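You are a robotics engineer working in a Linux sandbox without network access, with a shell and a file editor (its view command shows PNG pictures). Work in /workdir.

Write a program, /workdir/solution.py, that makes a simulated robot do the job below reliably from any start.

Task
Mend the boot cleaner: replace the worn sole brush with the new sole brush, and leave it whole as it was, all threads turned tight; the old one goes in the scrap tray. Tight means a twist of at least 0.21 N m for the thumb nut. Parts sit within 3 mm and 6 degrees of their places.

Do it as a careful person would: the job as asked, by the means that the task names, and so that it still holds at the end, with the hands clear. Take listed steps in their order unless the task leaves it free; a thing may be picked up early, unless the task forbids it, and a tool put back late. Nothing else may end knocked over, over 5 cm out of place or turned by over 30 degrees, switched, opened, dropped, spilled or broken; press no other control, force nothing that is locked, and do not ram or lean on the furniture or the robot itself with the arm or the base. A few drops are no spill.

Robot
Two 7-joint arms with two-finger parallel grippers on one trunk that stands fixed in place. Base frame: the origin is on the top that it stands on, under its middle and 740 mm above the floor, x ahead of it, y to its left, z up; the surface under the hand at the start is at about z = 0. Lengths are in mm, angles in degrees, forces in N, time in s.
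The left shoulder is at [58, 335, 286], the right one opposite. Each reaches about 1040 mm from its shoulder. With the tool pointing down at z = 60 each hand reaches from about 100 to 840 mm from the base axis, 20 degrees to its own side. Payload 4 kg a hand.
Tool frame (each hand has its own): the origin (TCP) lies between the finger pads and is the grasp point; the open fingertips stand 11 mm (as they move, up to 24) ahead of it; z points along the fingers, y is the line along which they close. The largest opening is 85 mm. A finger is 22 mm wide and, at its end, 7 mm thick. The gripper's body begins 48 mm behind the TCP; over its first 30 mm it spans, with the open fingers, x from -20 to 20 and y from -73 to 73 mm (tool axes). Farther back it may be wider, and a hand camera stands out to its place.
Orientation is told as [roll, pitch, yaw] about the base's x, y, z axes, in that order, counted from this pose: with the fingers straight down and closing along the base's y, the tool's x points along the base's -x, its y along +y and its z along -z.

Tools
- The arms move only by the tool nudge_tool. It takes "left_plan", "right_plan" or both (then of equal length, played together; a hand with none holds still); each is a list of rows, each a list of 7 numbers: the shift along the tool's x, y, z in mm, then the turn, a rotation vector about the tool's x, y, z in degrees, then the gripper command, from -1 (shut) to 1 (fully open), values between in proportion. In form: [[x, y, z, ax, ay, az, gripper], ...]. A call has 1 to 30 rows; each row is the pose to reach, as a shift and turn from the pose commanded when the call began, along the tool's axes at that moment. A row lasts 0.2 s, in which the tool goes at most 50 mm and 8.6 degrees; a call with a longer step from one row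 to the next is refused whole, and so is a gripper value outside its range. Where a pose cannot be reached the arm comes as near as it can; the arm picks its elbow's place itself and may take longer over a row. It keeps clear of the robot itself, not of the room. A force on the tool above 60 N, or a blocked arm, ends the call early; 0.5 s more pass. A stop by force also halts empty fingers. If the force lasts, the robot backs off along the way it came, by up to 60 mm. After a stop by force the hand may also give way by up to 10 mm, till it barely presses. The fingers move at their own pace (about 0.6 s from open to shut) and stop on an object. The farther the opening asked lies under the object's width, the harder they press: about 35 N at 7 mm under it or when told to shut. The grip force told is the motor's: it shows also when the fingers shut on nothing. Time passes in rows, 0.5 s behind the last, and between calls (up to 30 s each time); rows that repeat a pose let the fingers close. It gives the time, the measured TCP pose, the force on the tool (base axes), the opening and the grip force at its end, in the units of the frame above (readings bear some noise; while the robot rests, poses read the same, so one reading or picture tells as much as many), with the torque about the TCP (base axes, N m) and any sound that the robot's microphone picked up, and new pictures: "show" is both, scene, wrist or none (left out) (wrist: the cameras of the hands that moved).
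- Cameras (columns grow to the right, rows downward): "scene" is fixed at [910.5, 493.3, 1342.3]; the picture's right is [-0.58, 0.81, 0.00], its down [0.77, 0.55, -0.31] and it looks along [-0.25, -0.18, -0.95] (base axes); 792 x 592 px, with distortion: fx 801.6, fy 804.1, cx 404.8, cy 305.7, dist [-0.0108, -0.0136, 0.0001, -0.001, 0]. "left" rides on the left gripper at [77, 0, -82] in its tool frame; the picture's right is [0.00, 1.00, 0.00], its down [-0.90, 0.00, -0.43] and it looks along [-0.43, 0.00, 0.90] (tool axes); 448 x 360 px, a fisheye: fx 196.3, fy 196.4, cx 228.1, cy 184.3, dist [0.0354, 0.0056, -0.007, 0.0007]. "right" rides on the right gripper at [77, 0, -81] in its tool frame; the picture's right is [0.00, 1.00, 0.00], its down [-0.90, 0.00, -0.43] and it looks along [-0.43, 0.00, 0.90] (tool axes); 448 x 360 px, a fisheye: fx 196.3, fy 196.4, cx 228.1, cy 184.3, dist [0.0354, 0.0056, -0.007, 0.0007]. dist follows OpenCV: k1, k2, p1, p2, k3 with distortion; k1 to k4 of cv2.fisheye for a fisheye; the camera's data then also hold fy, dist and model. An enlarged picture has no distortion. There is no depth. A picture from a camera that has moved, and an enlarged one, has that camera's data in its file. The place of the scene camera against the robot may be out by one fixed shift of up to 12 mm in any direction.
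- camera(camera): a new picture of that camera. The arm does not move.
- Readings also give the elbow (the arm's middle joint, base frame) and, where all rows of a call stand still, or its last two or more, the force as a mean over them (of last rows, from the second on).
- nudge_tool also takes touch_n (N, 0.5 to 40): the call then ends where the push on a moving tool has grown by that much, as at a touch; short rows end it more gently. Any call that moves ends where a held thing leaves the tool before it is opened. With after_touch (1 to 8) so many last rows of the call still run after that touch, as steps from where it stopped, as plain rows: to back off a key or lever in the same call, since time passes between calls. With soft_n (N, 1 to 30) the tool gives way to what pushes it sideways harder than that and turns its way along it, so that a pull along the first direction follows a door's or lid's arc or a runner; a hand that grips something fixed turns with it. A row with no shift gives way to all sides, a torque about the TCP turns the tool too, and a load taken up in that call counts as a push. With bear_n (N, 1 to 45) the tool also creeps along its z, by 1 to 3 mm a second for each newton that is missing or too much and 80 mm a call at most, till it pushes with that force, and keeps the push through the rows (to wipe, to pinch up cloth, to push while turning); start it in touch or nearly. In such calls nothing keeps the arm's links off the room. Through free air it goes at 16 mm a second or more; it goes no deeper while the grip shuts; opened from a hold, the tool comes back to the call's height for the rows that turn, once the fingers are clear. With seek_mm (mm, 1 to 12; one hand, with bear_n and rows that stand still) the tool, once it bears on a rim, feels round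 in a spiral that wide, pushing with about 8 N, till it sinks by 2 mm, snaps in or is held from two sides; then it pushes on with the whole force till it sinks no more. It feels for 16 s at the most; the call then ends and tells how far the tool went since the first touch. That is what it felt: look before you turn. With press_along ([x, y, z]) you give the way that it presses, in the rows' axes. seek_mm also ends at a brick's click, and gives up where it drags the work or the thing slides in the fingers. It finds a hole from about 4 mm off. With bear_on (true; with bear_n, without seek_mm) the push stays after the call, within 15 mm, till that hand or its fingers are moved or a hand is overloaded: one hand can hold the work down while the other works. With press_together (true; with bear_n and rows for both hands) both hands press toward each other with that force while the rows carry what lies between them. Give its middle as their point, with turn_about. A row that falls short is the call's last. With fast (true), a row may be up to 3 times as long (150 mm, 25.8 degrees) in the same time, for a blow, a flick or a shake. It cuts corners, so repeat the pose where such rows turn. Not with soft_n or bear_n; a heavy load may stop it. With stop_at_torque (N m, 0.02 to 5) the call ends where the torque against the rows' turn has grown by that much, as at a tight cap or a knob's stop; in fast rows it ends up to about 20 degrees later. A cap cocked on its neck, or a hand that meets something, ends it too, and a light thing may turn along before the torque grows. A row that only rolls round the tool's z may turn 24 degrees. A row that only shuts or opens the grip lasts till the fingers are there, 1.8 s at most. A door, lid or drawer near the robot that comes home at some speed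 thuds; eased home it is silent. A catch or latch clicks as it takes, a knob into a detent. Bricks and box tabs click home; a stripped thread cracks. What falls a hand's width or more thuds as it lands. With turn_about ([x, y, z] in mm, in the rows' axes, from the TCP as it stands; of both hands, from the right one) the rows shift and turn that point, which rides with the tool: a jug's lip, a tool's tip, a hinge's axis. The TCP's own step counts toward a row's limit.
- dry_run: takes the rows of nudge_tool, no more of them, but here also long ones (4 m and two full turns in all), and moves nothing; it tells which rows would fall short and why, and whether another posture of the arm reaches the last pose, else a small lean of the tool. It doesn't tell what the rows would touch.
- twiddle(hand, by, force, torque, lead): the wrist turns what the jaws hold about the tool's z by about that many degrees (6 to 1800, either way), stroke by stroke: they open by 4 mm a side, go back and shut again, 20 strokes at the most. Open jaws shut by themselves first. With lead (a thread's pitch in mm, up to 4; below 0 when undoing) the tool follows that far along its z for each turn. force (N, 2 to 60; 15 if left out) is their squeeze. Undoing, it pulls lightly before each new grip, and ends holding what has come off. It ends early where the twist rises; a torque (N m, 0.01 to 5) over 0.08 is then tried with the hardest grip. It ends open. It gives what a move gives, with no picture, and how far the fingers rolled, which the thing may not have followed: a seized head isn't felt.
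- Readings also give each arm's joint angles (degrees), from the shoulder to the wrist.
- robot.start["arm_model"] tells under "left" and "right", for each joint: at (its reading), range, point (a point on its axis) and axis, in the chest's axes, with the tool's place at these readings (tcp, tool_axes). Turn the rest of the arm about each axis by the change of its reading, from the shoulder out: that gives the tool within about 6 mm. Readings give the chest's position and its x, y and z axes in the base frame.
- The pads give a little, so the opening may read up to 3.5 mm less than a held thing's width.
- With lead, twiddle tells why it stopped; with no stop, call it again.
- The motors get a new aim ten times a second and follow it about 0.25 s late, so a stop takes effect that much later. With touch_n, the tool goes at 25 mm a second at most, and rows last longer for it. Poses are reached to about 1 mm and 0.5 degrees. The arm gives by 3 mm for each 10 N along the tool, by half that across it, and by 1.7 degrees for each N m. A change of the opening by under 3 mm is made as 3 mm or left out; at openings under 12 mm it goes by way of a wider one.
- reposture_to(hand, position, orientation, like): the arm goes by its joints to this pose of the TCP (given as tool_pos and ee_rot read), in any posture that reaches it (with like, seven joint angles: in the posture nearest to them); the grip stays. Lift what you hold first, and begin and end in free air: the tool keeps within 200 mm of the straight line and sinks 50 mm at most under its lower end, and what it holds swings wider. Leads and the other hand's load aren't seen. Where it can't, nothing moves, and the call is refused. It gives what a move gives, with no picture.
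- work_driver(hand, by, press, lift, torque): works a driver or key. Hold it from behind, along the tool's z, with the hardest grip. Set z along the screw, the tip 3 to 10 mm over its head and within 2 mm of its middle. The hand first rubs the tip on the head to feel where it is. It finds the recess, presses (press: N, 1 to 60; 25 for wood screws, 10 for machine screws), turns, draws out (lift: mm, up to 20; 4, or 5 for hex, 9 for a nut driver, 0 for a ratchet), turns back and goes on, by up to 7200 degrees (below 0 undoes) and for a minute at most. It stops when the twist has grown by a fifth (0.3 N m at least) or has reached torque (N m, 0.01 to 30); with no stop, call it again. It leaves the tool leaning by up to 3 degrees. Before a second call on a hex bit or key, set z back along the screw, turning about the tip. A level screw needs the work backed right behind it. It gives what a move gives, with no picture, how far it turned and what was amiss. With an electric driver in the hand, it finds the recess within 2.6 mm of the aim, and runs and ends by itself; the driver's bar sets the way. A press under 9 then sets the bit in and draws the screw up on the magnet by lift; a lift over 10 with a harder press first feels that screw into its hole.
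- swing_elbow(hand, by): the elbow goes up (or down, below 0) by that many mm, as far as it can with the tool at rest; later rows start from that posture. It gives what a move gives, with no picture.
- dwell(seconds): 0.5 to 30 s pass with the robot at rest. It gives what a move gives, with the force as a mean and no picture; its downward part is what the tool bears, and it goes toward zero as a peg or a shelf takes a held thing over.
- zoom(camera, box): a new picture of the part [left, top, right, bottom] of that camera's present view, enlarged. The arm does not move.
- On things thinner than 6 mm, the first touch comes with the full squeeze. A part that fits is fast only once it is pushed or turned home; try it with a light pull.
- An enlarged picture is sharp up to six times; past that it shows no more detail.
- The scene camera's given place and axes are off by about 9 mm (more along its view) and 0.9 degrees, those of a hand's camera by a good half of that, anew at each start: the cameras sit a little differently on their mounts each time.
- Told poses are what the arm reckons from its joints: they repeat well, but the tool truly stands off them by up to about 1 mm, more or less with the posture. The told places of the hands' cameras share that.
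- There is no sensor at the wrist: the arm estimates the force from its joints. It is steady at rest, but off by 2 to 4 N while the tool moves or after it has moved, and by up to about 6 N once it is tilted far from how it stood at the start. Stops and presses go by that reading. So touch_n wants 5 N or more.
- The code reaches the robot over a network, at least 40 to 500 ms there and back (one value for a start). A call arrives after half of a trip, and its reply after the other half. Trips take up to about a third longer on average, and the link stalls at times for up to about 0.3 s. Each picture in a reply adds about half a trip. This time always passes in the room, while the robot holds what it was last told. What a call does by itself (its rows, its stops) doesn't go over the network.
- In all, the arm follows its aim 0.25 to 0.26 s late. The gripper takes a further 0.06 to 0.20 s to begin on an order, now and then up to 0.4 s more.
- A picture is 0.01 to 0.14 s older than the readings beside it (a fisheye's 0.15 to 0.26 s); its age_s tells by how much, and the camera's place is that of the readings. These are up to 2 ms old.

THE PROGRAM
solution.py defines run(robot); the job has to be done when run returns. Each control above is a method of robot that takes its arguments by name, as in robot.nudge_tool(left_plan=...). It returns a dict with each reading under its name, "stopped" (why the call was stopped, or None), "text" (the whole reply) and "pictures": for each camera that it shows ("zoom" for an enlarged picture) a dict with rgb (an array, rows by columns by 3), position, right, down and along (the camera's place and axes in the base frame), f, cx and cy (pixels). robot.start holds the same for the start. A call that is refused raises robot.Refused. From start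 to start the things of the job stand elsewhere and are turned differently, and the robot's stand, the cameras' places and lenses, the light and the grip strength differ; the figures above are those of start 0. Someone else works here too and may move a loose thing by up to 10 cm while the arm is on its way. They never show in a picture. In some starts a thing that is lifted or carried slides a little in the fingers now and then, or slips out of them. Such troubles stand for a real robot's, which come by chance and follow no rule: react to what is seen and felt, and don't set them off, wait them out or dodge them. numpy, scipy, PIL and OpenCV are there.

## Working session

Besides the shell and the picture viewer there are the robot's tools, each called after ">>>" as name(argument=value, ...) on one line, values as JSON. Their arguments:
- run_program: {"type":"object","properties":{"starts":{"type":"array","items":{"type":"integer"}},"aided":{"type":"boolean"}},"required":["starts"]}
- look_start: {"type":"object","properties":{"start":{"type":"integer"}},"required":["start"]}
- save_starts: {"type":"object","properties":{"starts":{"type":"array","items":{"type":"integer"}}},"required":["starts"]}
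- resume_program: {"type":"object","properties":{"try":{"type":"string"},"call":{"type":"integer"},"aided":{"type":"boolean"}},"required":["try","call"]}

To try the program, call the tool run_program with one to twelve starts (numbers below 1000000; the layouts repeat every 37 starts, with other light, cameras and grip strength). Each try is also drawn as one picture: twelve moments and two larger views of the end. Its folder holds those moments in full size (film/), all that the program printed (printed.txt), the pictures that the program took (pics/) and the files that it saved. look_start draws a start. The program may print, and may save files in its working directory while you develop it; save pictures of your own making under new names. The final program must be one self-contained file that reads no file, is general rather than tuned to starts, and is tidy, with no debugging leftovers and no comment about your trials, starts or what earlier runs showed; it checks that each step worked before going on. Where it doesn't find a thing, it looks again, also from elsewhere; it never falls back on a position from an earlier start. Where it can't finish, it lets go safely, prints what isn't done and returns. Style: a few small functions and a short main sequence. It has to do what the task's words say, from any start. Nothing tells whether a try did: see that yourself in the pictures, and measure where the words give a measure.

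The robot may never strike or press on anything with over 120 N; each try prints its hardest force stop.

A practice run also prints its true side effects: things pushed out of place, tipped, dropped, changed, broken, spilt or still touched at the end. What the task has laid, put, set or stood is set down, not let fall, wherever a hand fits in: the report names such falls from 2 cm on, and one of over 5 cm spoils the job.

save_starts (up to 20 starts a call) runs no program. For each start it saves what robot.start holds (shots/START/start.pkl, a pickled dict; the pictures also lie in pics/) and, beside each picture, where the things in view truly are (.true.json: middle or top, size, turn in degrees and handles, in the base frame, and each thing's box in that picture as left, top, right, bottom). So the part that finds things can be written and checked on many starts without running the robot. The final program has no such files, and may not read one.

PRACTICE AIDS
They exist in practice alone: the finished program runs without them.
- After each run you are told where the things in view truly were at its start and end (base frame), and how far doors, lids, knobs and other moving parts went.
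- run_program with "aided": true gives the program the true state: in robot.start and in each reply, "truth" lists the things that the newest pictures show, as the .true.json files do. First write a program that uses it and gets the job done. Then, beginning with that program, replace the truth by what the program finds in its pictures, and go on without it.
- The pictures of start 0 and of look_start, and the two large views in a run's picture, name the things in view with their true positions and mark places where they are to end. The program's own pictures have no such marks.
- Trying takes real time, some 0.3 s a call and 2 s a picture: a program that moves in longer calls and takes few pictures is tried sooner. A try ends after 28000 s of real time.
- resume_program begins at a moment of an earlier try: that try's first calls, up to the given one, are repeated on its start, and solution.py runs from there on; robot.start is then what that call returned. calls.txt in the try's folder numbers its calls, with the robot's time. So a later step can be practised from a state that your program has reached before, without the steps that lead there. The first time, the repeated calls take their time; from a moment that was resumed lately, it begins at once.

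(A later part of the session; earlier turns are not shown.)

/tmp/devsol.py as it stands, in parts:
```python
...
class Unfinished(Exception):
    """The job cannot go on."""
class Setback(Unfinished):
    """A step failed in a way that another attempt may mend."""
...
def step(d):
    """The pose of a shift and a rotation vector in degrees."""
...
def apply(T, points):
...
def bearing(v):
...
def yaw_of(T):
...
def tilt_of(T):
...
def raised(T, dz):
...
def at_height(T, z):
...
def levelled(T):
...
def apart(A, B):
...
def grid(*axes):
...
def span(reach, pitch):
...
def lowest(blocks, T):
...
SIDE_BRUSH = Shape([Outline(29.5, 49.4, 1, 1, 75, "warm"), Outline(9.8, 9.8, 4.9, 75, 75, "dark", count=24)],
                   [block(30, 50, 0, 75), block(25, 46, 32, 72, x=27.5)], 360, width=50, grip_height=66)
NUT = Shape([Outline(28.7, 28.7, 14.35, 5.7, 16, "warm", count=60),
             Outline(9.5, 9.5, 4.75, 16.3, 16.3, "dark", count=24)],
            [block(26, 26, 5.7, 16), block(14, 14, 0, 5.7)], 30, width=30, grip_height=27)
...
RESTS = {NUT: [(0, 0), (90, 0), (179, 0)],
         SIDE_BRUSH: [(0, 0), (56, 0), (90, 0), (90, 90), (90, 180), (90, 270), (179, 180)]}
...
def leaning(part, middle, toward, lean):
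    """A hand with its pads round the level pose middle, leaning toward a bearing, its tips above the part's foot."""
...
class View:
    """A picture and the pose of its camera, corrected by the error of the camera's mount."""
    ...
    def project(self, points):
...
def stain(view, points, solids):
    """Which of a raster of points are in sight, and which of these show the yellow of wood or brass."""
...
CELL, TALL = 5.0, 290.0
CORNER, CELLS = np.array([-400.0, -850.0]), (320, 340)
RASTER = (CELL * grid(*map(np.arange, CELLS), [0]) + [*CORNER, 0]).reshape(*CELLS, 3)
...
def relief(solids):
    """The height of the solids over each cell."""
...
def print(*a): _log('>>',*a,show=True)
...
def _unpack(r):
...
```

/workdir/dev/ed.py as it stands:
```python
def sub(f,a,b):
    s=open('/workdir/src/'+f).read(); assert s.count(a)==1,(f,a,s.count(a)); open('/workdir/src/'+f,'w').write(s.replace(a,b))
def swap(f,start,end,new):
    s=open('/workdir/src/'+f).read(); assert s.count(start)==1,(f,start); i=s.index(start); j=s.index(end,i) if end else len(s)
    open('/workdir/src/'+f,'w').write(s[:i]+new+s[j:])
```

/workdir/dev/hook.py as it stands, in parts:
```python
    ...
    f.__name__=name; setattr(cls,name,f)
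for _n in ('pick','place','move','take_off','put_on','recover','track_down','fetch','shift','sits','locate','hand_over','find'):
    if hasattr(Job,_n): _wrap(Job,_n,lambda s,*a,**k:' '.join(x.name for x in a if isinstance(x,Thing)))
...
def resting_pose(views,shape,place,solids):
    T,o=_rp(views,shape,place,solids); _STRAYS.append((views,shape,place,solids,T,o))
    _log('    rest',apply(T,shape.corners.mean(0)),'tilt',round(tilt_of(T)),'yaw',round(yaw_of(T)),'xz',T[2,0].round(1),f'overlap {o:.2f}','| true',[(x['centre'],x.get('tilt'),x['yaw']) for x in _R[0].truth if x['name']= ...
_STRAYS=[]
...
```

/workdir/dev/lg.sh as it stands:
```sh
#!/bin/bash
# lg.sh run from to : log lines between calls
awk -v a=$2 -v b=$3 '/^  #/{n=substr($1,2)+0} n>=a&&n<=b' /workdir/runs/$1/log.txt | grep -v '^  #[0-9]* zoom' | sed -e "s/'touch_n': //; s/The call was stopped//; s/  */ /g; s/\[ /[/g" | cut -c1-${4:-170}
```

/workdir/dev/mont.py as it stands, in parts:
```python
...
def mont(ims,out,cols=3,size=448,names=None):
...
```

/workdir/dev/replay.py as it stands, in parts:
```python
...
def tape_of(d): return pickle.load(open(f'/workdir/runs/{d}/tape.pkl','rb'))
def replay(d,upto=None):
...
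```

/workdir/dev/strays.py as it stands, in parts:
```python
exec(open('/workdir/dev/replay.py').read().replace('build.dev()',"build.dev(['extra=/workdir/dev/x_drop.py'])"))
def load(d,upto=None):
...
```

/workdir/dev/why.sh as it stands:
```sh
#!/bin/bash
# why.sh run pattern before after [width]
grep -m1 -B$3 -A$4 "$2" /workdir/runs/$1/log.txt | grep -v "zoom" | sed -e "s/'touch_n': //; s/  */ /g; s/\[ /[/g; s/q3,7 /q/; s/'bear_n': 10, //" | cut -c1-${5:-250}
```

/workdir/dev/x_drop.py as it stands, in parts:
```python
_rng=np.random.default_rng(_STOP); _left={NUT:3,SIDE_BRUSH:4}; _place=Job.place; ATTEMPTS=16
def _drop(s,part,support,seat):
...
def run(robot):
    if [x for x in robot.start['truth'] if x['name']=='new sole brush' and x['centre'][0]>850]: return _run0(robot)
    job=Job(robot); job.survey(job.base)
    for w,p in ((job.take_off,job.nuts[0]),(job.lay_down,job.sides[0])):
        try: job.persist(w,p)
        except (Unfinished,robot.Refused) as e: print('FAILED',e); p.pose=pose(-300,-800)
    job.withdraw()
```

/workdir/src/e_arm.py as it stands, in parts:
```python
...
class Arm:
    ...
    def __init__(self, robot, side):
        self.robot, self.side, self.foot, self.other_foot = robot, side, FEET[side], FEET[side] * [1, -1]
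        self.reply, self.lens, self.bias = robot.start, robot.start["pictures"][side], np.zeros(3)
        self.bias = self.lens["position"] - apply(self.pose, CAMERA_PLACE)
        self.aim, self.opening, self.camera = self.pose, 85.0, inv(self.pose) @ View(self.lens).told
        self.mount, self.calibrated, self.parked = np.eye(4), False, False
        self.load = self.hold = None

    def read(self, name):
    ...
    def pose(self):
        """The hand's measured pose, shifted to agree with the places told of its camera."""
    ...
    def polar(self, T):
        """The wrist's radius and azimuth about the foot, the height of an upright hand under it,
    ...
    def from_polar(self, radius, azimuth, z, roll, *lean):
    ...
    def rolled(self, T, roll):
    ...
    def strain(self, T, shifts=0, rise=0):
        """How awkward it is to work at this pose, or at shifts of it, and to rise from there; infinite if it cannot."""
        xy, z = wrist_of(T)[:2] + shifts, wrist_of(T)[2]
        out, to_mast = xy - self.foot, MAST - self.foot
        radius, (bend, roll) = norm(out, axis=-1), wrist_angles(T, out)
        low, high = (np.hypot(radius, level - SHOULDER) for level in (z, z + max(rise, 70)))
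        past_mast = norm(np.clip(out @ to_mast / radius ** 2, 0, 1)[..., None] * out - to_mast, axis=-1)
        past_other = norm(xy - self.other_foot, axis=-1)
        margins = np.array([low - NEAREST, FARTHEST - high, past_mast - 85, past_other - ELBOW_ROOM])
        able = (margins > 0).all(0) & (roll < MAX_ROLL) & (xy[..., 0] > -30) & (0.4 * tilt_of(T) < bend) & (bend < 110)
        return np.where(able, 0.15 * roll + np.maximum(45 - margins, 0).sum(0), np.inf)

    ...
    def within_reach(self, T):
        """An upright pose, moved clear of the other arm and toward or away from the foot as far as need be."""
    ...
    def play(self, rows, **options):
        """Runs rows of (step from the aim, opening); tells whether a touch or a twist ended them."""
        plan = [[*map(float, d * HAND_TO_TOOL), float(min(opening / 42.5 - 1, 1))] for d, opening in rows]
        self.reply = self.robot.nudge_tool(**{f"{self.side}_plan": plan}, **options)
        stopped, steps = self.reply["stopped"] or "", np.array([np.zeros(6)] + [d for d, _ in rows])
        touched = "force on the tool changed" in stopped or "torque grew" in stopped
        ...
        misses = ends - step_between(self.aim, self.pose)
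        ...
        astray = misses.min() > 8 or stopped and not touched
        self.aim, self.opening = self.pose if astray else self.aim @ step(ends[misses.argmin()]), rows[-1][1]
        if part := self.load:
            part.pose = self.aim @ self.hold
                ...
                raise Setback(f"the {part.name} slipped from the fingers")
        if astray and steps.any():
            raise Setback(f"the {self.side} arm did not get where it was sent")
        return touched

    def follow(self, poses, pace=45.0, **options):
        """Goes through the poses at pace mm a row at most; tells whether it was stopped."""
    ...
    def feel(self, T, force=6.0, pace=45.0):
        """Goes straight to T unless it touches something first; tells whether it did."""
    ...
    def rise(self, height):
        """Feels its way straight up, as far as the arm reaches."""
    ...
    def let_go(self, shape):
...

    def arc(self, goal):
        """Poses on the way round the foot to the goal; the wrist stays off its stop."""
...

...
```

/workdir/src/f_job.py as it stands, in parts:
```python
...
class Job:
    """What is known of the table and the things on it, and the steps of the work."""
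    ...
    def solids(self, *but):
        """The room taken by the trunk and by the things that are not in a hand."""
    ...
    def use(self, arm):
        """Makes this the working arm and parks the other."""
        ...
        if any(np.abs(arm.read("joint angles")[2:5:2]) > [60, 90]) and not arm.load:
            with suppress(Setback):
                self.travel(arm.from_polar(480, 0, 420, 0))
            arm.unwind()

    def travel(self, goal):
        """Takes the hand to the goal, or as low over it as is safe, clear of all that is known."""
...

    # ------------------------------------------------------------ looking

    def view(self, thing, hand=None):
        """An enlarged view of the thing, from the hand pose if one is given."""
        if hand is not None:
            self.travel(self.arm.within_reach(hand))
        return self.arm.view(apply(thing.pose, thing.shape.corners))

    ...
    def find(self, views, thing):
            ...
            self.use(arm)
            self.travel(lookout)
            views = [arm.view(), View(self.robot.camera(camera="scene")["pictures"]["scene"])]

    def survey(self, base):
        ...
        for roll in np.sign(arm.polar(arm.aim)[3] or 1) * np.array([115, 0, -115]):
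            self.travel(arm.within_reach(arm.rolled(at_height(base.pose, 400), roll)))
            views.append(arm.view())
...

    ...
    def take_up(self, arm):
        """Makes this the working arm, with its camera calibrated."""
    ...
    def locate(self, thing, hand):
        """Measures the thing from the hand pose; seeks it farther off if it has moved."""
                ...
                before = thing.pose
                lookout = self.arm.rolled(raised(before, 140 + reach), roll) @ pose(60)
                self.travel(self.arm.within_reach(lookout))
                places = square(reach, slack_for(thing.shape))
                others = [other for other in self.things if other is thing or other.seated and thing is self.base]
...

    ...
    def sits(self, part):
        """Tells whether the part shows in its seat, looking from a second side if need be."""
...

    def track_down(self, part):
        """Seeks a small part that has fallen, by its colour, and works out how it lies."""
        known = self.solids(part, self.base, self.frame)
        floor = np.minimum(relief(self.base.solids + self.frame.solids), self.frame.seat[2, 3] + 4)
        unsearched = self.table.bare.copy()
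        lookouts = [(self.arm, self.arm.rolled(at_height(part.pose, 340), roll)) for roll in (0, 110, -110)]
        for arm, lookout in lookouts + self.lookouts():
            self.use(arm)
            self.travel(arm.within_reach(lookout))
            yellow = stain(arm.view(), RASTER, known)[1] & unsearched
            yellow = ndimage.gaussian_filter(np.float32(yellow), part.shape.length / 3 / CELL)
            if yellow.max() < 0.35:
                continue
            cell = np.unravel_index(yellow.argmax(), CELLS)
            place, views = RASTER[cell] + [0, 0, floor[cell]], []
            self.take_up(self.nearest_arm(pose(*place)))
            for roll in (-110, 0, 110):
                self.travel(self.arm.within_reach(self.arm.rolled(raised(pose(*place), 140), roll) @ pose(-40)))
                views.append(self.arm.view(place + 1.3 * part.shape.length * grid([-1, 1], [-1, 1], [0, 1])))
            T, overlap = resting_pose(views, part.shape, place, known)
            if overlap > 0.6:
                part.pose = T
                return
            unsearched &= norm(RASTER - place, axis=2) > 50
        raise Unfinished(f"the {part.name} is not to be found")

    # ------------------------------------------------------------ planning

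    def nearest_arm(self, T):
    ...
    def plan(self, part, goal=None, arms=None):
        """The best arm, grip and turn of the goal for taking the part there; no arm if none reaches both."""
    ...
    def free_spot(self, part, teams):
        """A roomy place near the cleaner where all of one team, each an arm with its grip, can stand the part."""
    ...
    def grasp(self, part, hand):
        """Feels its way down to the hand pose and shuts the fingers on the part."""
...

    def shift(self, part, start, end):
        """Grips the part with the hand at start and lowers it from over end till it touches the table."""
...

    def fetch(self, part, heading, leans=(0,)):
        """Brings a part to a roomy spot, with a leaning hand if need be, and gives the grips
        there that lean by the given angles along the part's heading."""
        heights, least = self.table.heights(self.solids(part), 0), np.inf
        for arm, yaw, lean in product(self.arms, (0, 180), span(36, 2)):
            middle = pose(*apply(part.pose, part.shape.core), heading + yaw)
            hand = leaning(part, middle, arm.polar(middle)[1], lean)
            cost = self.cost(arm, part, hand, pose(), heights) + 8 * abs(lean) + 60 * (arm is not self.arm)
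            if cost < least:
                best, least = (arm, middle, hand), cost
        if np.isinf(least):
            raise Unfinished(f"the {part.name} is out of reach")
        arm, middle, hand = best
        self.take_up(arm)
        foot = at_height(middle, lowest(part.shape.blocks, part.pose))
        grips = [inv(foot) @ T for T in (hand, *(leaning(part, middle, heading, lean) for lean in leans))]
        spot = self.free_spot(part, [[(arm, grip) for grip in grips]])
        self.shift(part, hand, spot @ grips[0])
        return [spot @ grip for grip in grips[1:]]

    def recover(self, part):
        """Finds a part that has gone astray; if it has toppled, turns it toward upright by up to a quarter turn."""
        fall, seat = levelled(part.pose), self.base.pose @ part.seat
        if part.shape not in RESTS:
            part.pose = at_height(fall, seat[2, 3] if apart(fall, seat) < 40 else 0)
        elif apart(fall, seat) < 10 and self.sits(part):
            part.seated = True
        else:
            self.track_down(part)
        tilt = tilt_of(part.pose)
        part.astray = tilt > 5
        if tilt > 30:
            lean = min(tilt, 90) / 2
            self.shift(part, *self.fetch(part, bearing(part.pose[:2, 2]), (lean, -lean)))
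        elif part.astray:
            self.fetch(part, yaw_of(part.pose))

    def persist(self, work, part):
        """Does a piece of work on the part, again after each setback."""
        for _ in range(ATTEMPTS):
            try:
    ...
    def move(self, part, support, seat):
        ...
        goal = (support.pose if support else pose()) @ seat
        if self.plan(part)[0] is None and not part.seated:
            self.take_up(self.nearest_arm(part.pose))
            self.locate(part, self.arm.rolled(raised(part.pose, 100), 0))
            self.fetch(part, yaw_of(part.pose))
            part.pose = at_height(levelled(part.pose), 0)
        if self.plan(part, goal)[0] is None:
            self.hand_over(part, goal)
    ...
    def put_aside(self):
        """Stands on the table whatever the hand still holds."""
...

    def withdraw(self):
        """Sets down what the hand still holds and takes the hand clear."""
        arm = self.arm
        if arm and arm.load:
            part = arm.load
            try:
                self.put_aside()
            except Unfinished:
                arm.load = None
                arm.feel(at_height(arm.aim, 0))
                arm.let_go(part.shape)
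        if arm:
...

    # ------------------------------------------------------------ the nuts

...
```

```bash
cd /workdir; grep -n '^>>\|rest' runs/025_start9/log.txt | cut -c1-150 | head -36; grep -B1 'did not get' runs/025_start9/log.txt | grep '#' | cut -c1-330 | head -9
```

```text
76:>> DROP thumb nut
78:>> test drop; trying again
91:    rest [197.2 373.5   8.3] tilt 179 yaw 108 xz -0.0 overlap 0.81 | true [([212.0, 320.0, 78.0], 19, 47.0)]
95:>> the right arm did not get where it was sent; trying again
112:    rest [197.8 373.4   8.3] tilt 179 yaw 59 xz -0.0 overlap 0.87 | true [([212.0, 320.0, 78.0], 19, 47.0)]
116:>> the right arm did not get where it was sent; trying again
130:    rest [197.6 373.5   8.3] tilt 179 yaw 65 xz -0.0 overlap 0.86 | true [([212.0, 320.0, 78.0], 19, 47.0)]
156:>> the fingers missed the thumb nut; trying again
169:    rest [190.6 376.1   8.3] tilt 179 yaw 146 xz -0.0 overlap 0.81 | true [([192.0, 375.0, 8.0], 180, -26.0)]
178:>> the fingers missed the thumb nut; trying again
191:    rest [187.8 372.4   8.3] tilt 179 yaw 111 xz -0.0 overlap 0.80 | true [([189.0, 371.0, 8.0], 180, -22.0)]
198:>> the fingers missed the thumb nut; trying again
215:    rest [178.4 369.    8.3] tilt 179 yaw 106 xz -0.0 overlap 0.90 | true [([179.0, 368.0, 8.0], 180, -24.0)]
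225:>> the fingers missed the thumb nut; trying again
242:    rest [168.4 366.9   8.3] tilt 179 yaw 156 xz -0.0 overlap 0.92 | true [([169.0, 366.0, 8.0], 180, -29.0)]
252:>> the fingers missed the thumb nut; trying again
271:>> the right arm did not get where it was sent; trying again
283:>> the right arm did not get where it was sent; trying again
296:    rest [164.  359.1   8.3] tilt 179 yaw -128 xz -0.0 overlap 0.92 | true [([164.0, 358.0, 8.0], 180, -30.0)]
300:>> the right arm did not get where it was sent; trying again
313:>> the right arm did not get where it was sent; trying again
326:    rest [163.9 359.1   8.3] tilt 179 yaw 143 xz -0.0 overlap 0.92 | true [([164.0, 358.0, 8.0], 180, -30.0)]
330:>> the right arm did not get where it was sent; trying again
347:    rest [163.8 359.2   8.3] tilt 179 yaw 104 xz -0.0 overlap 0.92 | true [([164.0, 358.0, 8.0], 180, -30.0)]
351:>> the right arm did not get where it was sent; trying again
365:    rest [163.9 358.9   8.3] tilt 179 yaw -173 xz -0.0 overlap 0.92 | true [([164.0, 358.0, 8.0], 180, -30.0)]
401:    rest [438.6 -43.4  15.9] tilt 92 yaw -179 xz -1.0 overlap 0.94 | true [([440.0, -45.0, 15.0], 90, -45.0)]
420:>> FAILED the thumb nut could not be brought to its place
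439:>> DROP side brush
441:>> test drop; trying again
455:    rest [228.  138.3  34.6] tilt 79 yaw -148 xz 0.1 overlap 0.77 | true [([229.0, 137.0, 36.0], 73, -146.0)]
486:    rest [222.9 182.6  37.5] tilt 0 yaw 105 xz 0.0 overlap 0.85 | true [([223.0, 182.0, 38.0], 0, 105.0)]
506:>> DROP side brush
508:>> test drop; trying again
522:    rest [171.9 126.4  30.9] tilt 81 yaw 152 xz -0.2 overlap 0.91 | true [([173.0, 125.0, 32.0], 78, 152.0)]
553:    rest [227.2 186.2  37.5] tilt 0 yaw 103 xz 0.0 overlap 0.85 | true [([227.0, 185.0, 38.0], 0, 104.0)]
  #74 r 21  t238.2 p[ 438.6 -212.3  404. ] r[   0.1    0.  -140.2] F[0.1 1.4 1. ] Tz0.03 o48.3/0.1 q3,7 -90,-12 
  #90 r 21  t279.6 p[ 440.6 -212.8  401.5] r[  -0.3    0.5 -140.2] F[2.9 1.4 0.7] Tz0.0 o48.3/0.1 q3,7 6,24 
  #207 r 21  t591.3 p[211.6 364.5 154.9] r[0.4 0.  4. ] F[ 1.  -0.5 -1.2] Tz-0.1 o48.3/0.1 q3,7 -11,105 ['right hand out of reach, approached as far as the arm can: row 17 (row 17: the arm would meet the other arm; short by 3.0 mm and 8.0 degrees)', 'stops so far: 1, the hardest at 60 N']
  #216 r 21  t614.0 p[210.9 363.9 154.2] r[-0.1 -0.3  3.4] F[-0.3  1.5  0. ] Tz-0.05 o48.3/0.1 q3,7 -4,105 ['right hand out of reach, approached as far as the arm can: row 17 (row 17: the arm would meet the other arm; short by 3.0 mm and 8.0 degrees)', 'stops so far: 1, the hardest at 60 N']
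  #228 r 21  t644.3 p[ 411.2 -221.7  406.5] r[   0.    -0.4 -142.7] F[1.2 1.3 1.4] Tz0.01 o48.3/0.2 q3,7 32,25 ['stops so far: 1, the hardest at 60 N']
  #238 r 21  t669.7 p[210.8 364.5 153.7] r[ 0.  -0.1  2.7] F[0.9 0.7 0. ] Tz-0.13 o48.3/0.1 q3,7 11,106 ['right hand out of reach, approached as far as the arm can: row 17 (row 17: the arm would meet the other arm; short by 3.0 mm and 9.0 degrees)', 'stops so far: 1, the hardest at 60 N']
  #250 r 21  t700.2 p[ 405.1 -224.8  404.1] r[  -0.1    0.3 -143.3] F[0.1 1.2 0.1] Tz-0.17 o48.3/0.0 q3,7 62,30 ['stops so far: 1, the hardest at 60 N']
  #266 r 21  t743.0 p[ 416. -222.  404.] r[  -0.2    0.4 -142.3] F[ 1.5  0.6 -0.9] Tz-0.1 o48.3/0.1 q3,7 10,23 ['stops so far: 1, the hardest at 60 N']
  #444 r 7 {'touch_n': 6.0} t1198.8 p[177.5 311.  286.6] r[  0.6  25.6 -98.1] F[-1.1  1.5  1.7] Tz-0.17 o74.5/0.1 q3,7 5,6 ['right hand out of reach, approached as far as the arm can: row 2 (row 2: the arm would meet the other arm; short by 25.0 mm and 0.0 degrees)', 'stops so far: 1, the hardest at 60 N']
```

```bash
cd /workdir; dev/lg.sh 025_start9 70 76 200; python3 - <<'E'
import pickle,numpy as np
np.set_printoptions(precision=1,suppress=True,linewidth=200)
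t=pickle.load(open('runs/025_start9/tape.pkl','rb'))
for n in (73,74):
    print(n,t[n][0]); 
    for k,v in t[n][1].items():
        if 'plan' in k: print(np.array(v)[[0,5,10,15,-2,-1]] if len(v)>15 else np.array(v))
    print(t[n][2]['text'][:900])
E
```

```text
 #71 r 21 t230.9 p[211.2 365. 151.5] r[0.2 0.2 5. ] F[-0.1 1.7 0. ] Tz-0.05 o48.3/0.1 q3,7 -81,101 ['right hand out of reach, approached as far as the arm can: row 17 (row 17: the arm would meet the o
 rest [197.2 373.5 8.3] tilt 179 yaw 108 xz -0.0 overlap 0.81 | true [([212.0, 320.0, 78.0], 19, 47.0)]
fetch thumb nut
 #73 r 1 t232.9 p[211.1 365. 151.3] r[0.2 0.2 4.9] F[-0.1 1.6 0. ] Tz-0.05 o48.3/0.2 q3,7 -81,101 
 #74 r 21 t238.2 p[438.6 -212.3 404. ] r[0.1 0. -140.2] F[0.1 1.4 1. ] Tz0.03 o48.3/0.1 q3,7 -90,-12 
>> the right arm did not get where it was sent; trying again
 #75 r 1 t239.2 p[439. -212.1 403.9] r[0.1 0. -140.4] F[0.6 1.6 0.3] Tz0.05 o48.3/0.0 q3,7 -90,-12 
 #76 r 1 {15} t241.2 p[438.8 -212.4 433.5] r[0.1 0.1 -140.4] F[1.8 1.6 0.6] Tz-0.01 o48.3/0.1 q3,7 -89,-10 
recover thumb nut
track_down thumb nut
73 nudge_tool
[[-0.   0.  -0.  -0.  -0.  -0.   0.1]]
time: 232.9
left_tool_pos: [389.9, 329.4, 660.4]
left_ee_rot: [0.1, 39.8, -179.8]
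left_ft_force: [0.8, 1.8, 1.9]
left_mean force: [0.75, 1.89, 1.88]
left_torque: [-0.18, 0.16, -0.14]
left_opening: 85.1
left_grip_force: 0.0
left_joint angles: [14.9, -15.1, 7.0, 64.1, 6.6, 91.2, -5.1]
left_elbow: [-44.0, 363.0, 692.1]
right_tool_pos: [211.1, 365.0, 151.3]
right_ee_rot: [0.2, 0.2, 4.9]
right_ft_force: [-0.1, 1.6, 0.0]
right_mean force: [-0.1, 1.63, -0.03]
right_torque: [-0.25, 0.12, -0.05]
right_opening: 48.3
right_grip_force: 0.2
right_joint angles: [74.2, 76.5, -80.6, 9.6, 78.3, 101.7, 100.9]
right_elbow: [181.0, 59.0, 390.1]
right joints allow a turn about the tool's z of: [0.0, -70.0]
chest position: [0.1, -0.1, 285.7]
chest axes: [[1.0, 0.0, 0.0], [0.0, 1.0, 0.0], [0.0, 0.0, 1.0]]
74 nudge_tool
[[   0.     0.    -0.    -0.     0.    -0.     0.1]
 [-122.  -144.   -63.1   -0.    -0.    36.4    0.1]
 [-190.  -302.5 -126.1   -0.     0.    72.8    0.1]
 [-205.8 -458.  -189.2   -0.     0.   109.1    0.1]
 [-185.1 -570.1 -239.7   -0.     0.   138.2    0.1]
 [-175.9 -595.5 -252.3   -0.     0.   145.5    0.1]]
time: 238.2
left_tool_pos: [389.9, 329.3, 660.4]
left_ee_rot: [0.1, 39.8, -179.8]
left_ft_force: [0.7, 1.6, 1.9]
left_torque: [-0.17, 0.14, -0.12]
left_opening: 85.1
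left_grip_force: 0.1
left_joint angles: [14.9, -15.1, 7.0, 64.1, 6.6, 91.2, -5.1]
left_elbow: [-44.0, 363.0, 692.1]
right_tool_pos: [438.6, -212.3, 404.0]
right_ee_rot: [0.1, 0.0, -140.2]
right_ft_force: [0.1, 1.4, 1.0]
right_torque: [-0.26, 0.22, 0.03]
right_opening: 48.3
right_grip_force: 0.1
right_joint angles: [-30.0, 33.8, -90.2, 74.5, 34.9, 103.0, -11.7]
right_elbow: [252.0, -454.0, 639.0]
right joints allow a turn about the tool's z of: [190.0, -200.0]
chest position: [0.1, -0.1, 285.7]
chest axes: [[1.0, -0.0001, 0.0], [0.0001, 1.0, 0.0], [0.0, 0.0, 1.0]]
```

```bash
cd /workdir; cat dev/events.py; python3 dev/events.py runs/00[6-9]_* runs/01[0-8]_* 2>/dev/null | grep -v "shifted" | cut -c1-150 | head -50; ls -d runs/0[01]* | wc -l
```

```text
"""events.py runs... : things that moved without being held, slides and losses"""
import pickle,sys,numpy as np
from scipy.spatial.transform import Rotation as Ro
np.set_printoptions(precision=0,suppress=True,linewidth=200)
for d in sys.argv[1:]:
    t=pickle.load(open(f'{d}/tape.pkl','rb')); known={}; prev={}; last=None
    for n,(nm,kw,r) in enumerate(t):
        if 'time' not in r: continue
        hands={s:np.array(r[s+'_tool_pos']) for s in('left','right')}
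        grip=lambda q,p:[s for s in hands if q[s+'_grip_force']>10 and np.linalg.norm(np.array(q[s+'_tool_pos'])-p)<60 and abs(q[s+'_opening']-x['size'][1])<4 and not (x['name']=='worn sole brush' and p[2]<30 and 0)]
        for x in r.get('truth') or []:
            p=np.array(x.get('centre') or x['top']); K=known.setdefault(x['name'],[]); twin=x['name'] in('thumb nut','side brush')
            v=np.r_[p,x.get('tilt',0)]
            same=[y for y in r['truth'] if y['name']==x['name']]
            i=same.index(x) if len(same)==(2 if twin else 1) else (int(np.argmin([np.linalg.norm(k[0]-v) for k in K])) if K else 0)
            while len(K)<=i: K.append((v,r))
            old,q=K[i]; K[i]=(v,r); g0,g1=grip(q,old[:3]),grip(r,p)
            if g0 and g1:
                loc=lambda q,v:np.r_[Ro.from_euler('xyz',q[g0[0]+'_ee_rot'],degrees=True).inv().apply(v[:3]-q[g0[0]+'_tool_pos']),v[3]]
                if np.linalg.norm(loc(r,v)-loc(q,old))>2.6 and not (x['name']=='thumb nut' and len(kw.get(g0[0]+'_plan',[]))==19): print(d[-11:],n,'slide',x['name'],loc(q,old),loc(r,v),'z',round(p[2]),(r['stopped'] or '')[:60])
            elif np.linalg.norm(v-old)>(8 if x['name']=='thumb nut' and not g0 else 4): print(d[-11:],n,'LOST' if g0 else 'shifted' if g1 else 'MOVED',x['name'],old,v,'t',r['time'],(r['stopped'] or '')[:90])
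53
```

```bash
cd /workdir; for d in runs/00[5-9]_* runs/01[0-8]_*; do [ -f $d/tape.pkl ] && python3 dev/events.py $d 2>&1 | grep -v "shifted" | cut -c1-170 | head -5; done | head -60
```

```text
/010_start0 247 slide keeper frame [ -2.   0. -13.   0.] [ -2.   0. -14.   5.] z 113 stopped in row 2 (left hand): the force on the tool changed 
/010_start0 265 slide keeper frame [ -3.  -0. -13.   3.] [ -2.  -0. -14.   0.] z 121 stopped in row 2 (left hand): the force on the tool changed 
/010_start0 301 slide keeper frame [ -2.  -0. -13.   1.] [ -2.  -1. -13.   4.] z 128 stopped in row 1 (left hand): the force on the tool changed 
/010_start1 217 slide keeper frame [ -1.   0. -13.   0.] [ -1.  -0. -13.   5.] z 113 stopped in row 2 (right hand): the force on the tool changed
/010_start1 226 slide keeper frame [ -1.  -1. -12.   5.] [ -1.  -0. -13.   0.] z 135 stopped in row 1 (right hand): the force on the tool changed
010_start18 152 slide keeper frame [  0.   0. -13.   0.] [  0.   0. -19.   0.] z 105 
/010_start2 114 slide side brush [ 10.   1. -28.   0.] [  9.   0. -30.   3.] z 51 
/010_start2 160 slide worn sole brush [-35.   0.  -5.   0.] [-36.   1.  -8.   4.] z 71 
/010_start2 166 slide worn sole brush [-35.   0.  -7.   3.] [-35.   1.  -5.   0.] z 24 stopped in row 7 (left hand): the force on the tool changed 
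010_start37 135 slide keeper frame [  1.   1. -13.   0.] [  0.   1. -16.   0.] z 24 
/010_start9 215 MOVED keeper frame [ 95. 180.  12.   0.] [172. 216.  12.   0.] t 575.5 
/011_start0 58 MOVED boot cleaner base [478. 274.  62.   0.] [532. 287.  62.   0.] t 162.5 stopped in row 11 (left hand): the held thing left the tool; the commanded pose
/011_start0 58 MOVED keeper frame [478. 274.  42.   0.] [532. 287.  42.   0.] t 162.5 stopped in row 11 (left hand): the held thing left the tool; the commanded pose is n
/011_start0 58 MOVED side brush [562. 251.  72.   0.] [619. 280.  72.   0.] t 162.5 stopped in row 11 (left hand): the held thing left the tool; the commanded pose is now
/011_start0 58 MOVED side brush [392. 297.  71.   0.] [444. 293.  71.   0.] t 162.5 stopped in row 11 (left hand): the held thing left the tool; the commanded pose is now
/011_start0 58 LOST thumb nut [574. 249. 121.   0.] [632. 280. 121.   0.] t 162.5 stopped in row 11 (left hand): the held thing left the tool; the commanded pose is now t
/014_start0 268 slide new sole brush [-15.  -0.  -3.   2.] [-15.  -1.  -2.   6.] z 147 
/015_start0 187 MOVED new sole brush [220. 238.  20.   0.] [164. 186.  20.   0.] t 536.5 
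015_start18 230 slide keeper frame [  1.   0. -13.   0.] [  1.   0. -17.   0.] z 145 
/015_start2 132 slide side brush [ 11.   0. -29.   0.] [ 10.   0. -30.   3.] z 126 
/015_start2 134 slide side brush [ 10.   0. -30.   3.] [ 11.   0. -31.   0.] z 126 
/015_start2 202 slide new sole brush [-14.   1.  -4.   2.] [-14.   1.  -2.   0.] z 34 
016_start37 58 LOST thumb nut [575. 252. 142.   0.] [401. 121.   8.   0.] t 200.3 stopped in row 10 (left hand): the held thing left the tool; the commanded pose is now t
016_start37 158 slide keeper frame [  1.   1. -13.   0.] [  1.   0. -19.   0.] z 95 
016_start37 172 slide worn sole brush [-15.   1.  -6.   0.] [-15.   1. -10.   4.] z 106 
016_start37 185 slide worn sole brush [-15.   2.  -9.   3.] [-15.   1.  -8.   0.] z 24 stopped in row 8 (left hand): the force on the tool changed 
/016_start9 209 slide keeper frame [  0.   0. -13.   0.] [  0.   0. -13.   3.] z 118 stopped in row 2 (right hand): the force on the tool changed
/016_start9 210 slide keeper frame [  0.   0. -13.   3.] [ -0.  -0. -13.   0.] z 42 stopped in row 2 (right hand): it sank and bears again, or i
017_start10 194 MOVED new sole brush [295. 397.  20.   0.] [316. 350.  20.   0.] t 575.3 
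017_start10 253 slide side brush [ 13.   1. -28.   0.] [ 11.  -0. -31.   4.] z 143 
017_start10 260 slide side brush [ 11.  -1. -31.   4.] [ 11.  -0. -31.   1.] z 175 
017_start17 199 MOVED new sole brush [257.  79.  20.   0.] [345.  57.  20.   0.] t 540.2 
017_start59 218 slide keeper frame [  0.  -0. -13.   0.] [ -0.   0. -17.   0.] z 152 
017_start59 260 slide side brush [ 11.  -1. -29.   0.] [ 10.  -1. -44.   8.] z 38 
017_start59 267 slide side brush [ 10.  -1. -45.   8.] [ 10.  -1. -44.   1.] z 173 
/017_start7 226 slide keeper frame [ -0.  -0. -13.   0.] [  0.  -1. -13.   4.] z 55 
/017_start7 280 LOST side brush [581. -14. 186.   1.] [592. -34.  25.  90.] t 711.0 stopped in row 5 (right hand): the held thing left the tool; the commanded pose is now
/017_start9 209 slide keeper frame [ -1.  -1. -13.   0.] [ -0.  -1. -13.   6.] z 111 stopped in row 2 (right hand): the force on the tool changed
/017_start9 210 slide keeper frame [ -0.  -1. -13.   6.] [ -1.  -0. -12.   0.] z 42 stopped in row 2 (right hand): it sank and bears again, or i
018_start13 197 MOVED new sole brush [253. 225.  20.   0.] [310. 205.  20.   0.] t 522.1 
/018_start4 243 LOST side brush [327. 210.  53.   0.] [ 583.  132. -569.   50.] t 638.1 stopped in row 4 (right hand): the held thing left the tool; the commanded pose is
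/018_start4 244 MOVED side brush [ 583.  132. -569.   50.] [ 912. -396. -711.   94.] t 639.2 
/018_start4 245 MOVED side brush [ 912. -396. -711.   94.] [ 914. -399. -715.   90.] t 641.1 
/018_start9 212 slide keeper frame [ -1.  -0. -13.   0.] [ -0.   0. -12.   3.] z 118 stopped in row 2 (right hand): the force on the tool changed
```

```bash
cd /workdir; cat dev/replay.py; dev/why.sh 025_start16 'no room' 8 1 200; grep -n "stops so far" runs/025_start16/log.txt | grep -i "stop[0-9]\|STOP" | cut -c1-260 | grep -v touch | head -4
```

```text
"""exec me; replay(run_dir) runs the present source on a recorded tape."""
import sys,pickle,glob,time
sys.path.insert(0,'/workdir/dev')
from mont import mont
import build
open('/tmp/devsol.py','w').write(build.dev())
exec(compile(build.dev(),'/tmp/devsol.py','exec'))
def tape_of(d): return pickle.load(open(f'/workdir/runs/{d}/tape.pkl','rb'))
def replay(d,upto=None):
    _LOG.clear(); _FITS.clear(); run(None,tape_of(d)[:upto]); return _J[0]
def draw(view,items,solids=[],k=1.5):
    im=cv2.resize(view.lens['rgb'][:,:,::-1].copy(),None,fx=k,fy=k,interpolation=cv2.INTER_CUBIC)
    for shape,T in items:
        for o in shape.outlines:
            P=apply(T,o.silhouette(apply(inv(T),view.pose[:3,3]))); h=hidden(view.pose[:3,3],P,solids+view.solids+[(T,b) for b in shape.blocks])
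            for u,hh in zip(view.project(P),h):
                if np.abs(u).max()<5000: cv2.circle(im,tuple(np.round(((u+.5)*k-.5)*16).astype(int)),20,(255,120,0) if hh else (255,0,255),-1,cv2.LINE_AA,4)
    return im
def show_fits(sel,out='/tmp/m.png',cols=4,size=448):
    ims,names=[],[]
    for n,views,shape,T,R,solids,share in _FITS:
        if sel(n,_NAMES[id(shape)]):
            for v in views: ims.append(draw(v,[(shape,R)],solids)); names.append(f'#{n} {_NAMES[id(shape)]} {share:.2f}')
    mont(ims,out,cols,size,names)
def chart(job):
    im=np.zeros((*CELLS,3),np.uint8); im[job.table.bare]=(150,150,150); im[job.table.tall]=(0,0,200)
    im[relief(job.solids())>0]=(0,160,0)
    im[relief([(t.spot,b) for t in job.things if t.spot is not None for b in t.shape.blocks])>0]=(0,220,255)
    return im[::-1,::-1].copy()
 #479 l 2 t1325.7 p[326.2 92. 140.2] r[0. 0.1 34.6] F[-1.9 1.7 0.7] Tz0.0 o68.4/0.1 q-13,97 ['hardest press of base, trunk or arm so far: 35 N', 'stops so far: 5, the hardest at 74 N']
 #481 l 21 t1331.2 p[391.8 92.8 162.3] r[0.3 0.1 144.5] F[-0.2 0.4 0.1] Tz-0.04 o68.4/0.1 q15,8 ['hardest press of base, trunk or arm so far: 35 N', 'stops so far: 5, the hardest at 74 N']
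 #483 l 21 t1336.6 p[370.3 154.9 161.6] r[0.1 -0.1 -105.5] F[-0.2 0. -0.5] Tz-0.08 o68.4/0.0 q44,-83 ['hardest press of base, trunk or arm so far: 35 N', 'stops so far: 5, the hardest at 74 N']
 rest [368.4 124.5 25. ] tilt 90 yaw 137 xz 0.0 overlap 0.82 | true [([368.0, 124.0, 25.0], 90, 139.0)]
fetch side brush
>> FAILED there is no room to put the side brush down
 #485 l 2 {15} t1342.7 p[370.2 154.6 250. ] r[0.1 -0.1 -105.5] F[0.1 -0.9 -1.5] Tz-0.09 o68.4/0.1 q47,-92 ['hardest press of base, trunk or arm so far: 35 N', 'stops so far: 5, the hardest at 74 N']
237:  #187 r 21  t550.9 p[ 715.  -404.7  340.8] r[-8.6  0.7 89.5] F[-0.1  0.   0. ] Tz-0.02 o85.2/0.1 q3,7 45,-73 ['stops so far: 1', 'STOP17 the arm was blocked (hand on something outside)']
239:  #188 r 1  t552.3 p[ 713.8 -397.5  339.8] r[-7.5 -3.2 91.4] F[ 0.4 -0.2 -1.7] Tz-0.04 o48.3/0.1 q3,7 43,-72 ['stops so far: 1']
243:  #190 r 21  t559.4 p[403.1 190.2 341.6] r[  -0.5    0.  -131.5] F[-1.7 -1.   1.5] Tz0.07 o48.3/0.0 q3,7 31,-2 ['stops so far: 1']
244:  #191 r 6  t561.4 p[344.4 227.  338.8] r[   0.    0. -117.] F[0.3 0.2 0. ] Tz-0.03 o48.3/0.1 q3,7 28,6 ['stops so far: 1']
```

```bash
cd /workdir; dev/lg.sh 025_start16 182 189 220; cat > /tmp/c.py <<'E'
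exec(open('/workdir/dev/replay.py').read())
t=tape_of('025_start16')
st=_unpack(t[0][2]); v=View(st['pictures']['scene']); im=st['pictures']['scene']['rgb'][:,:,::-1].copy()
for z in (0,170,340): cv2.circle(im,tuple(np.int32(v.project(np.array([715,-405,z])))),4,(0,0,255),-1)
ims=[im]
for n in (186,189,192):
    r=_unpack(t[n][2])
    for k,p in r['pictures'].items(): ims.append(p['rgb'][:,:,::-1].copy())
mont(ims,'/tmp/m.png',2,640,[str(i) for i in range(len(ims))])
E
python3 /tmp/c.py
```

```text
 #182 r 2 t539.3 p[427.9 -21.3 418.8] r[0.1 -0.1 -60.1] F[0. -2.3 1.6] Tz0.11 o85.2/0.1 q3,7 -2,79 
 #183 camera {'camera': 'right'}
 #184 r 21 t545.0 p[539.8 -329.4 419.9] r[0. 0.2 -180. ] F[-0.5 -0.5 -0.6] Tz0.14 o85.2/0.1 q3,7 26,8 
 #185 r 2 t546.2 p[539.8 -329.5 419.9] r[0. 0.2 -179.9] F[-0.6 -0.4 -0.7] Tz0.15 o85.2/0.0 q3,7 26,8 
 #186 camera {'camera': 'right'}
 #187 r 21 t550.9 p[715. -404.7 340.8] r[-8.6 0.7 89.5] F[-0.1 0. 0. ] Tz-0.02 o85.2/0.1 q3,7 45,-73 ['stops so far: 1', 'STOP17 the arm was blocked (hand on something outside)']
>> the right arm did not get where it was sent; trying again
 #188 r 1 t552.3 p[713.8 -397.5 339.8] r[-7.5 -3.2 91.4] F[0.4 -0.2 -1.7] Tz-0.04 o48.3/0.1 q3,7 43,-72 ['stops so far: 1']
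 #189 r 1 {15} t554.3 p[714.1 -397.7 369.8] r[-7.6 -3.1 91.4] F[-0.3 -1. -2.1] Tz-0.14 o48.3/0.0 q3,7 40,-79 ['stops so far: 1']
recover thumb nut
track_down thumb nut
```

View /tmp/m.png

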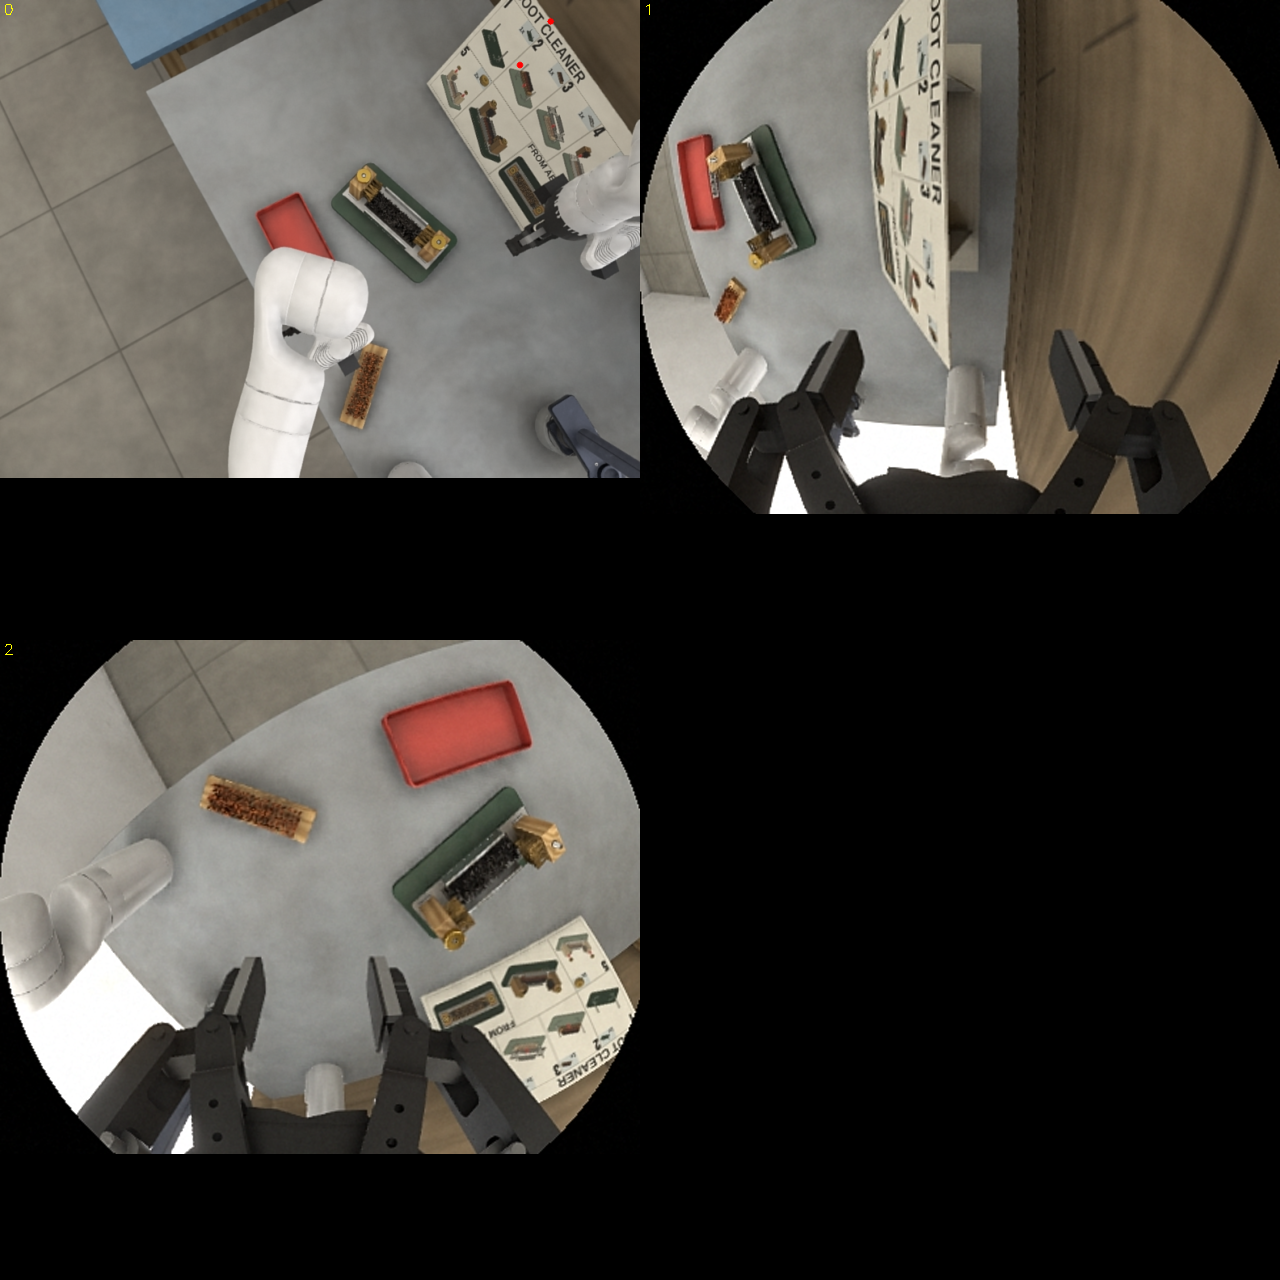

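```bash
cd /workdir; python3 - <<'E'
exec(open('dev/ed.py').read())
# arm
sub('e_arm.py','''        self.aim, self.opening = self.pose if astray else self.aim @ step(ends[misses.argmin()]), rows[-1][1]
''','''        self.aim = self.pose if astray or "out of reach" in self.reply["text"] else self.aim @ step(ends[misses.argmin()])
        self.opening = rows[-1][1]
''')
sub('e_arm.py','''        if astray and steps.any():
''','''        if astray and steps.any():
            self.faults += 1
''')
sub('e_arm.py','''        self.load = self.hold = None
''','''        self.load, self.hold, self.faults = None, None, 0
''')
sub('e_arm.py','0.15 * roll + np.maximum','30 * self.faults + 0.15 * roll + np.maximum')
sub('e_arm.py','''    def arc(self''','''    def set_down(self):
        """Lowers the load, however it is held, till it touches and lets go."""
        part = self.load
        self.feel(at_height(self.aim, 0), pace=1.5)
        self.let_go(part.shape)
        part.astray = True

    def arc(self''')
# job
sub('f_job.py','''            with suppress(Setback):
                self.travel(arm.from_polar(480, 0, 420, 0))
''','''            self.hover(arm.from_polar(480, 0, 420, 0))
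''')
sub('f_job.py','''    # ------------------------------------------------------------ looking

    def view(self, thing, hand=None):
        """An enlarged view of the thing, from the hand pose if one is given."""
        if hand is not None:
            self.travel(self.arm.within_reach(hand))
''','''    def hover(self, hand):
        """Takes the empty hand as near to this pose as it gets."""
        with suppress(Setback):
            self.travel(self.arm.within_reach(hand))

    # ------------------------------------------------------------ looking

    def view(self, thing, hand=None):
        """An enlarged view of the thing, from the hand pose if one is given."""
        if hand is not None:
            self.hover(hand)
''')
sub('f_job.py','''            self.travel(lookout)
''','''            self.hover(lookout)
''')
sub('f_job.py','self.travel(arm.within_reach(arm.rolled(at_height(base.pose, 400), roll)))','self.hover(arm.rolled(at_height(base.pose, 400), roll))')
sub('f_job.py','''                lookout = self.arm.rolled(raised(before, 140 + reach), roll) @ pose(60)
                self.travel(self.arm.within_reach(lookout))
''','''                self.hover(self.arm.rolled(raised(before, 140 + reach), roll) @ pose(60))
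''')
swap('f_job.py','    def track_down(','    # ------------------------------------------------------------ planning','''    def track_down(self, part):
        """Seeks a small part that has fallen, by its colour and nearest first, and works out how it lies."""
        known = self.solids(part, self.base, self.frame)
        floor = np.minimum(relief(self.base.solids + self.frame.solids), self.frame.seat[2, 3] + 4)
        unsearched = self.table.bare & (self.table.heights([], 30) == 0)
        distance = norm(RASTER - part.pose[:3, 3] * [1, 1, 0], axis=2)
        lookouts = [(self.arm, self.arm.rolled(at_height(part.pose, 340), roll)) for roll in (0, 110, -110)]
        for arm, lookout in lookouts + self.lookouts():
            self.use(arm)
            self.hover(lookout)
            yellow = stain(arm.view(), RASTER, known)[1] & unsearched
            yellow = ndimage.gaussian_filter(np.float32(yellow), part.shape.length / 3 / CELL)
            if yellow.max() < 0.35:
                continue
            cell = np.unravel_index(np.where(yellow < 0.35, np.inf, distance / 300 - yellow).argmin(), CELLS)
            place, views = RASTER[cell] + [0, 0, floor[cell]], []
            self.take_up(self.nearest_arm(pose(*place)))
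            for roll in (-110, 0, 110):
                self.hover(self.arm.rolled(raised(pose(*place), 140), roll) @ pose(-40))
                views.append(self.arm.view(place + 1.3 * part.shape.length * grid([-1, 1], [-1, 1], [0, 1])))
            T, overlap = resting_pose(views, part.shape, place, known)
            if overlap > 0.6:
                part.pose = T
                return
            unsearched &= norm(RASTER - place, axis=2) > 50
        raise Unfinished(f"the {part.name} is not to be found")

''')
swap('f_job.py','    def shift(self','    def persist(','''    def fetch(self, part, heading, leans=(0,)):
        """Brings a part to a roomy spot, with a leaning hand if need be, and gives the grips
        there that lean by the given angles along the part's heading."""
        heights, least = self.table.heights(self.solids(part)), np.inf
        yaws = range(0, 360, 30 if part.shape.round and abs(part.pose[2, 2]) > 0.9 else 180)
        for arm, yaw, lean in product(self.arms, yaws, span(36, 2)):
            middle = pose(*apply(part.pose, part.shape.core), heading + yaw)
            hand = leaning(part, middle, arm.polar(middle)[1], lean)
            cost = self.cost(arm, part, hand, pose(), heights) + 60 * (arm is not self.arm)
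            cost += 8 * abs(lean) + 15 * abs(arm.polar(hand)[5])
            if cost < least:
                best, least = (arm, middle, hand, heading + yaw % 180), cost
        if np.isinf(least):
            raise Unfinished(f"the {part.name} is out of reach")
        arm, middle, hand, heading = best
        self.take_up(arm)
        foot = at_height(middle, lowest(part.shape.blocks, part.pose))
        grips = [inv(foot) @ T for T in (hand, *(leaning(part, middle, heading, lean) for lean in leans))]
        spot = self.free_spot(part, [[(arm, grip) for grip in grips]])
        self.grasp(part, hand)
        self.travel(spot @ grips[0])
        arm.set_down()
        return [spot @ grip for grip in grips[1:]]

    def turn_up(self, part, angle):
        """Turns a toppled part toward upright by rocking the hand from one lean to the other."""
        start, end = self.fetch(part, bearing(part.pose[:2, 2]), (angle / 2, -angle / 2))
        self.arm.follow([raised(start, 40)])
        self.grasp(part, start)
        self.arm.follow([raised(start, 35), raised(end, 35)], pace=30)
        self.arm.set_down()

    def recover(self, part):
        """Finds a part that has gone astray; if it has toppled, turns it toward upright by up to a quarter turn."""
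        if self.arm.load:
            self.arm.set_down()
        fall, seat = levelled(part.pose), self.base.pose @ part.seat
        if part.shape not in RESTS:
            part.pose = at_height(fall, seat[2, 3] if apart(fall, seat) < 40 else 0)
        elif apart(fall, seat) < 10 and self.sits(part):
            part.seated = True
        else:
            self.track_down(part)
        tilt = tilt_of(part.pose)
        part.astray = tilt > 5
        if tilt > 30:
            self.turn_up(part, min(tilt, 90))
        elif part.astray:
            self.fetch(part, yaw_of(part.pose))

''')
swap('f_job.py','''        if self.plan(part)[0] is None and not part.seated:''','''        if self.plan(part, goal)[0] is None:''','''        if self.plan(part)[0] is None and not part.seated:
            self.take_up(self.nearest_arm(part.pose))
            self.locate(part, self.arm.rolled(raised(part.pose, 100), 0))
            self.fetch(part, yaw_of(part.pose))
            self.recover(part)
''')
swap('f_job.py','    def withdraw(','    # ------------------------------------------------------------ the nuts','''    def withdraw(self):
        """Sets down what the hand still holds and takes the hand clear."""
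        if arm := self.arm:
            with suppress(Unfinished):
                if arm.load and not arm.load.astray:
                    self.put_aside()
            if arm.load:
                arm.set_down()
            arm.rise(max(250 - arm.aim[2, 3], 0))

''')
E
grep -n "within_reach" src/f_job.py; sed -i "s/'shift',/'turn_up',/" dev/hook.py
```

```text
59:            self.travel(self.arm.within_reach(hand))
```

```bash
cd /workdir; python3 - <<'E'
exec(open('dev/ed.py').read())
sub('f_job.py','''            self.fetch(part, yaw_of(part.pose))
            self.recover(part)
''','''            self.fetch(part, yaw_of(part.pose))
            raise Setback(f"the {part.name} had to be brought within reach")
''')
s=open('dev/x_drop.py').read().replace('_left={NUT:3,SIDE_BRUSH:4}','_left={NUT:2,SIDE_BRUSH:2}').replace("_rng=np.random.default_rng(_STOP)","_rng=np.random.default_rng(_STOP)")
s=s.replace("    job=Job(robot); job.survey","    global _rng; _rng=np.random.default_rng(_STOP+int(abs(robot.start['truth'][0]['centre'][0])))\n    job=Job(robot); job.survey")
open('dev/x_drop.py','w').write(s)
s=open('dev/hook.py').read().replace("<70],show=True)","<70])")
open('dev/hook.py','w').write(s)
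E
python3 dev/build.py stop=2001 extra=dev/x_drop.py
```

```text
(no output)
```

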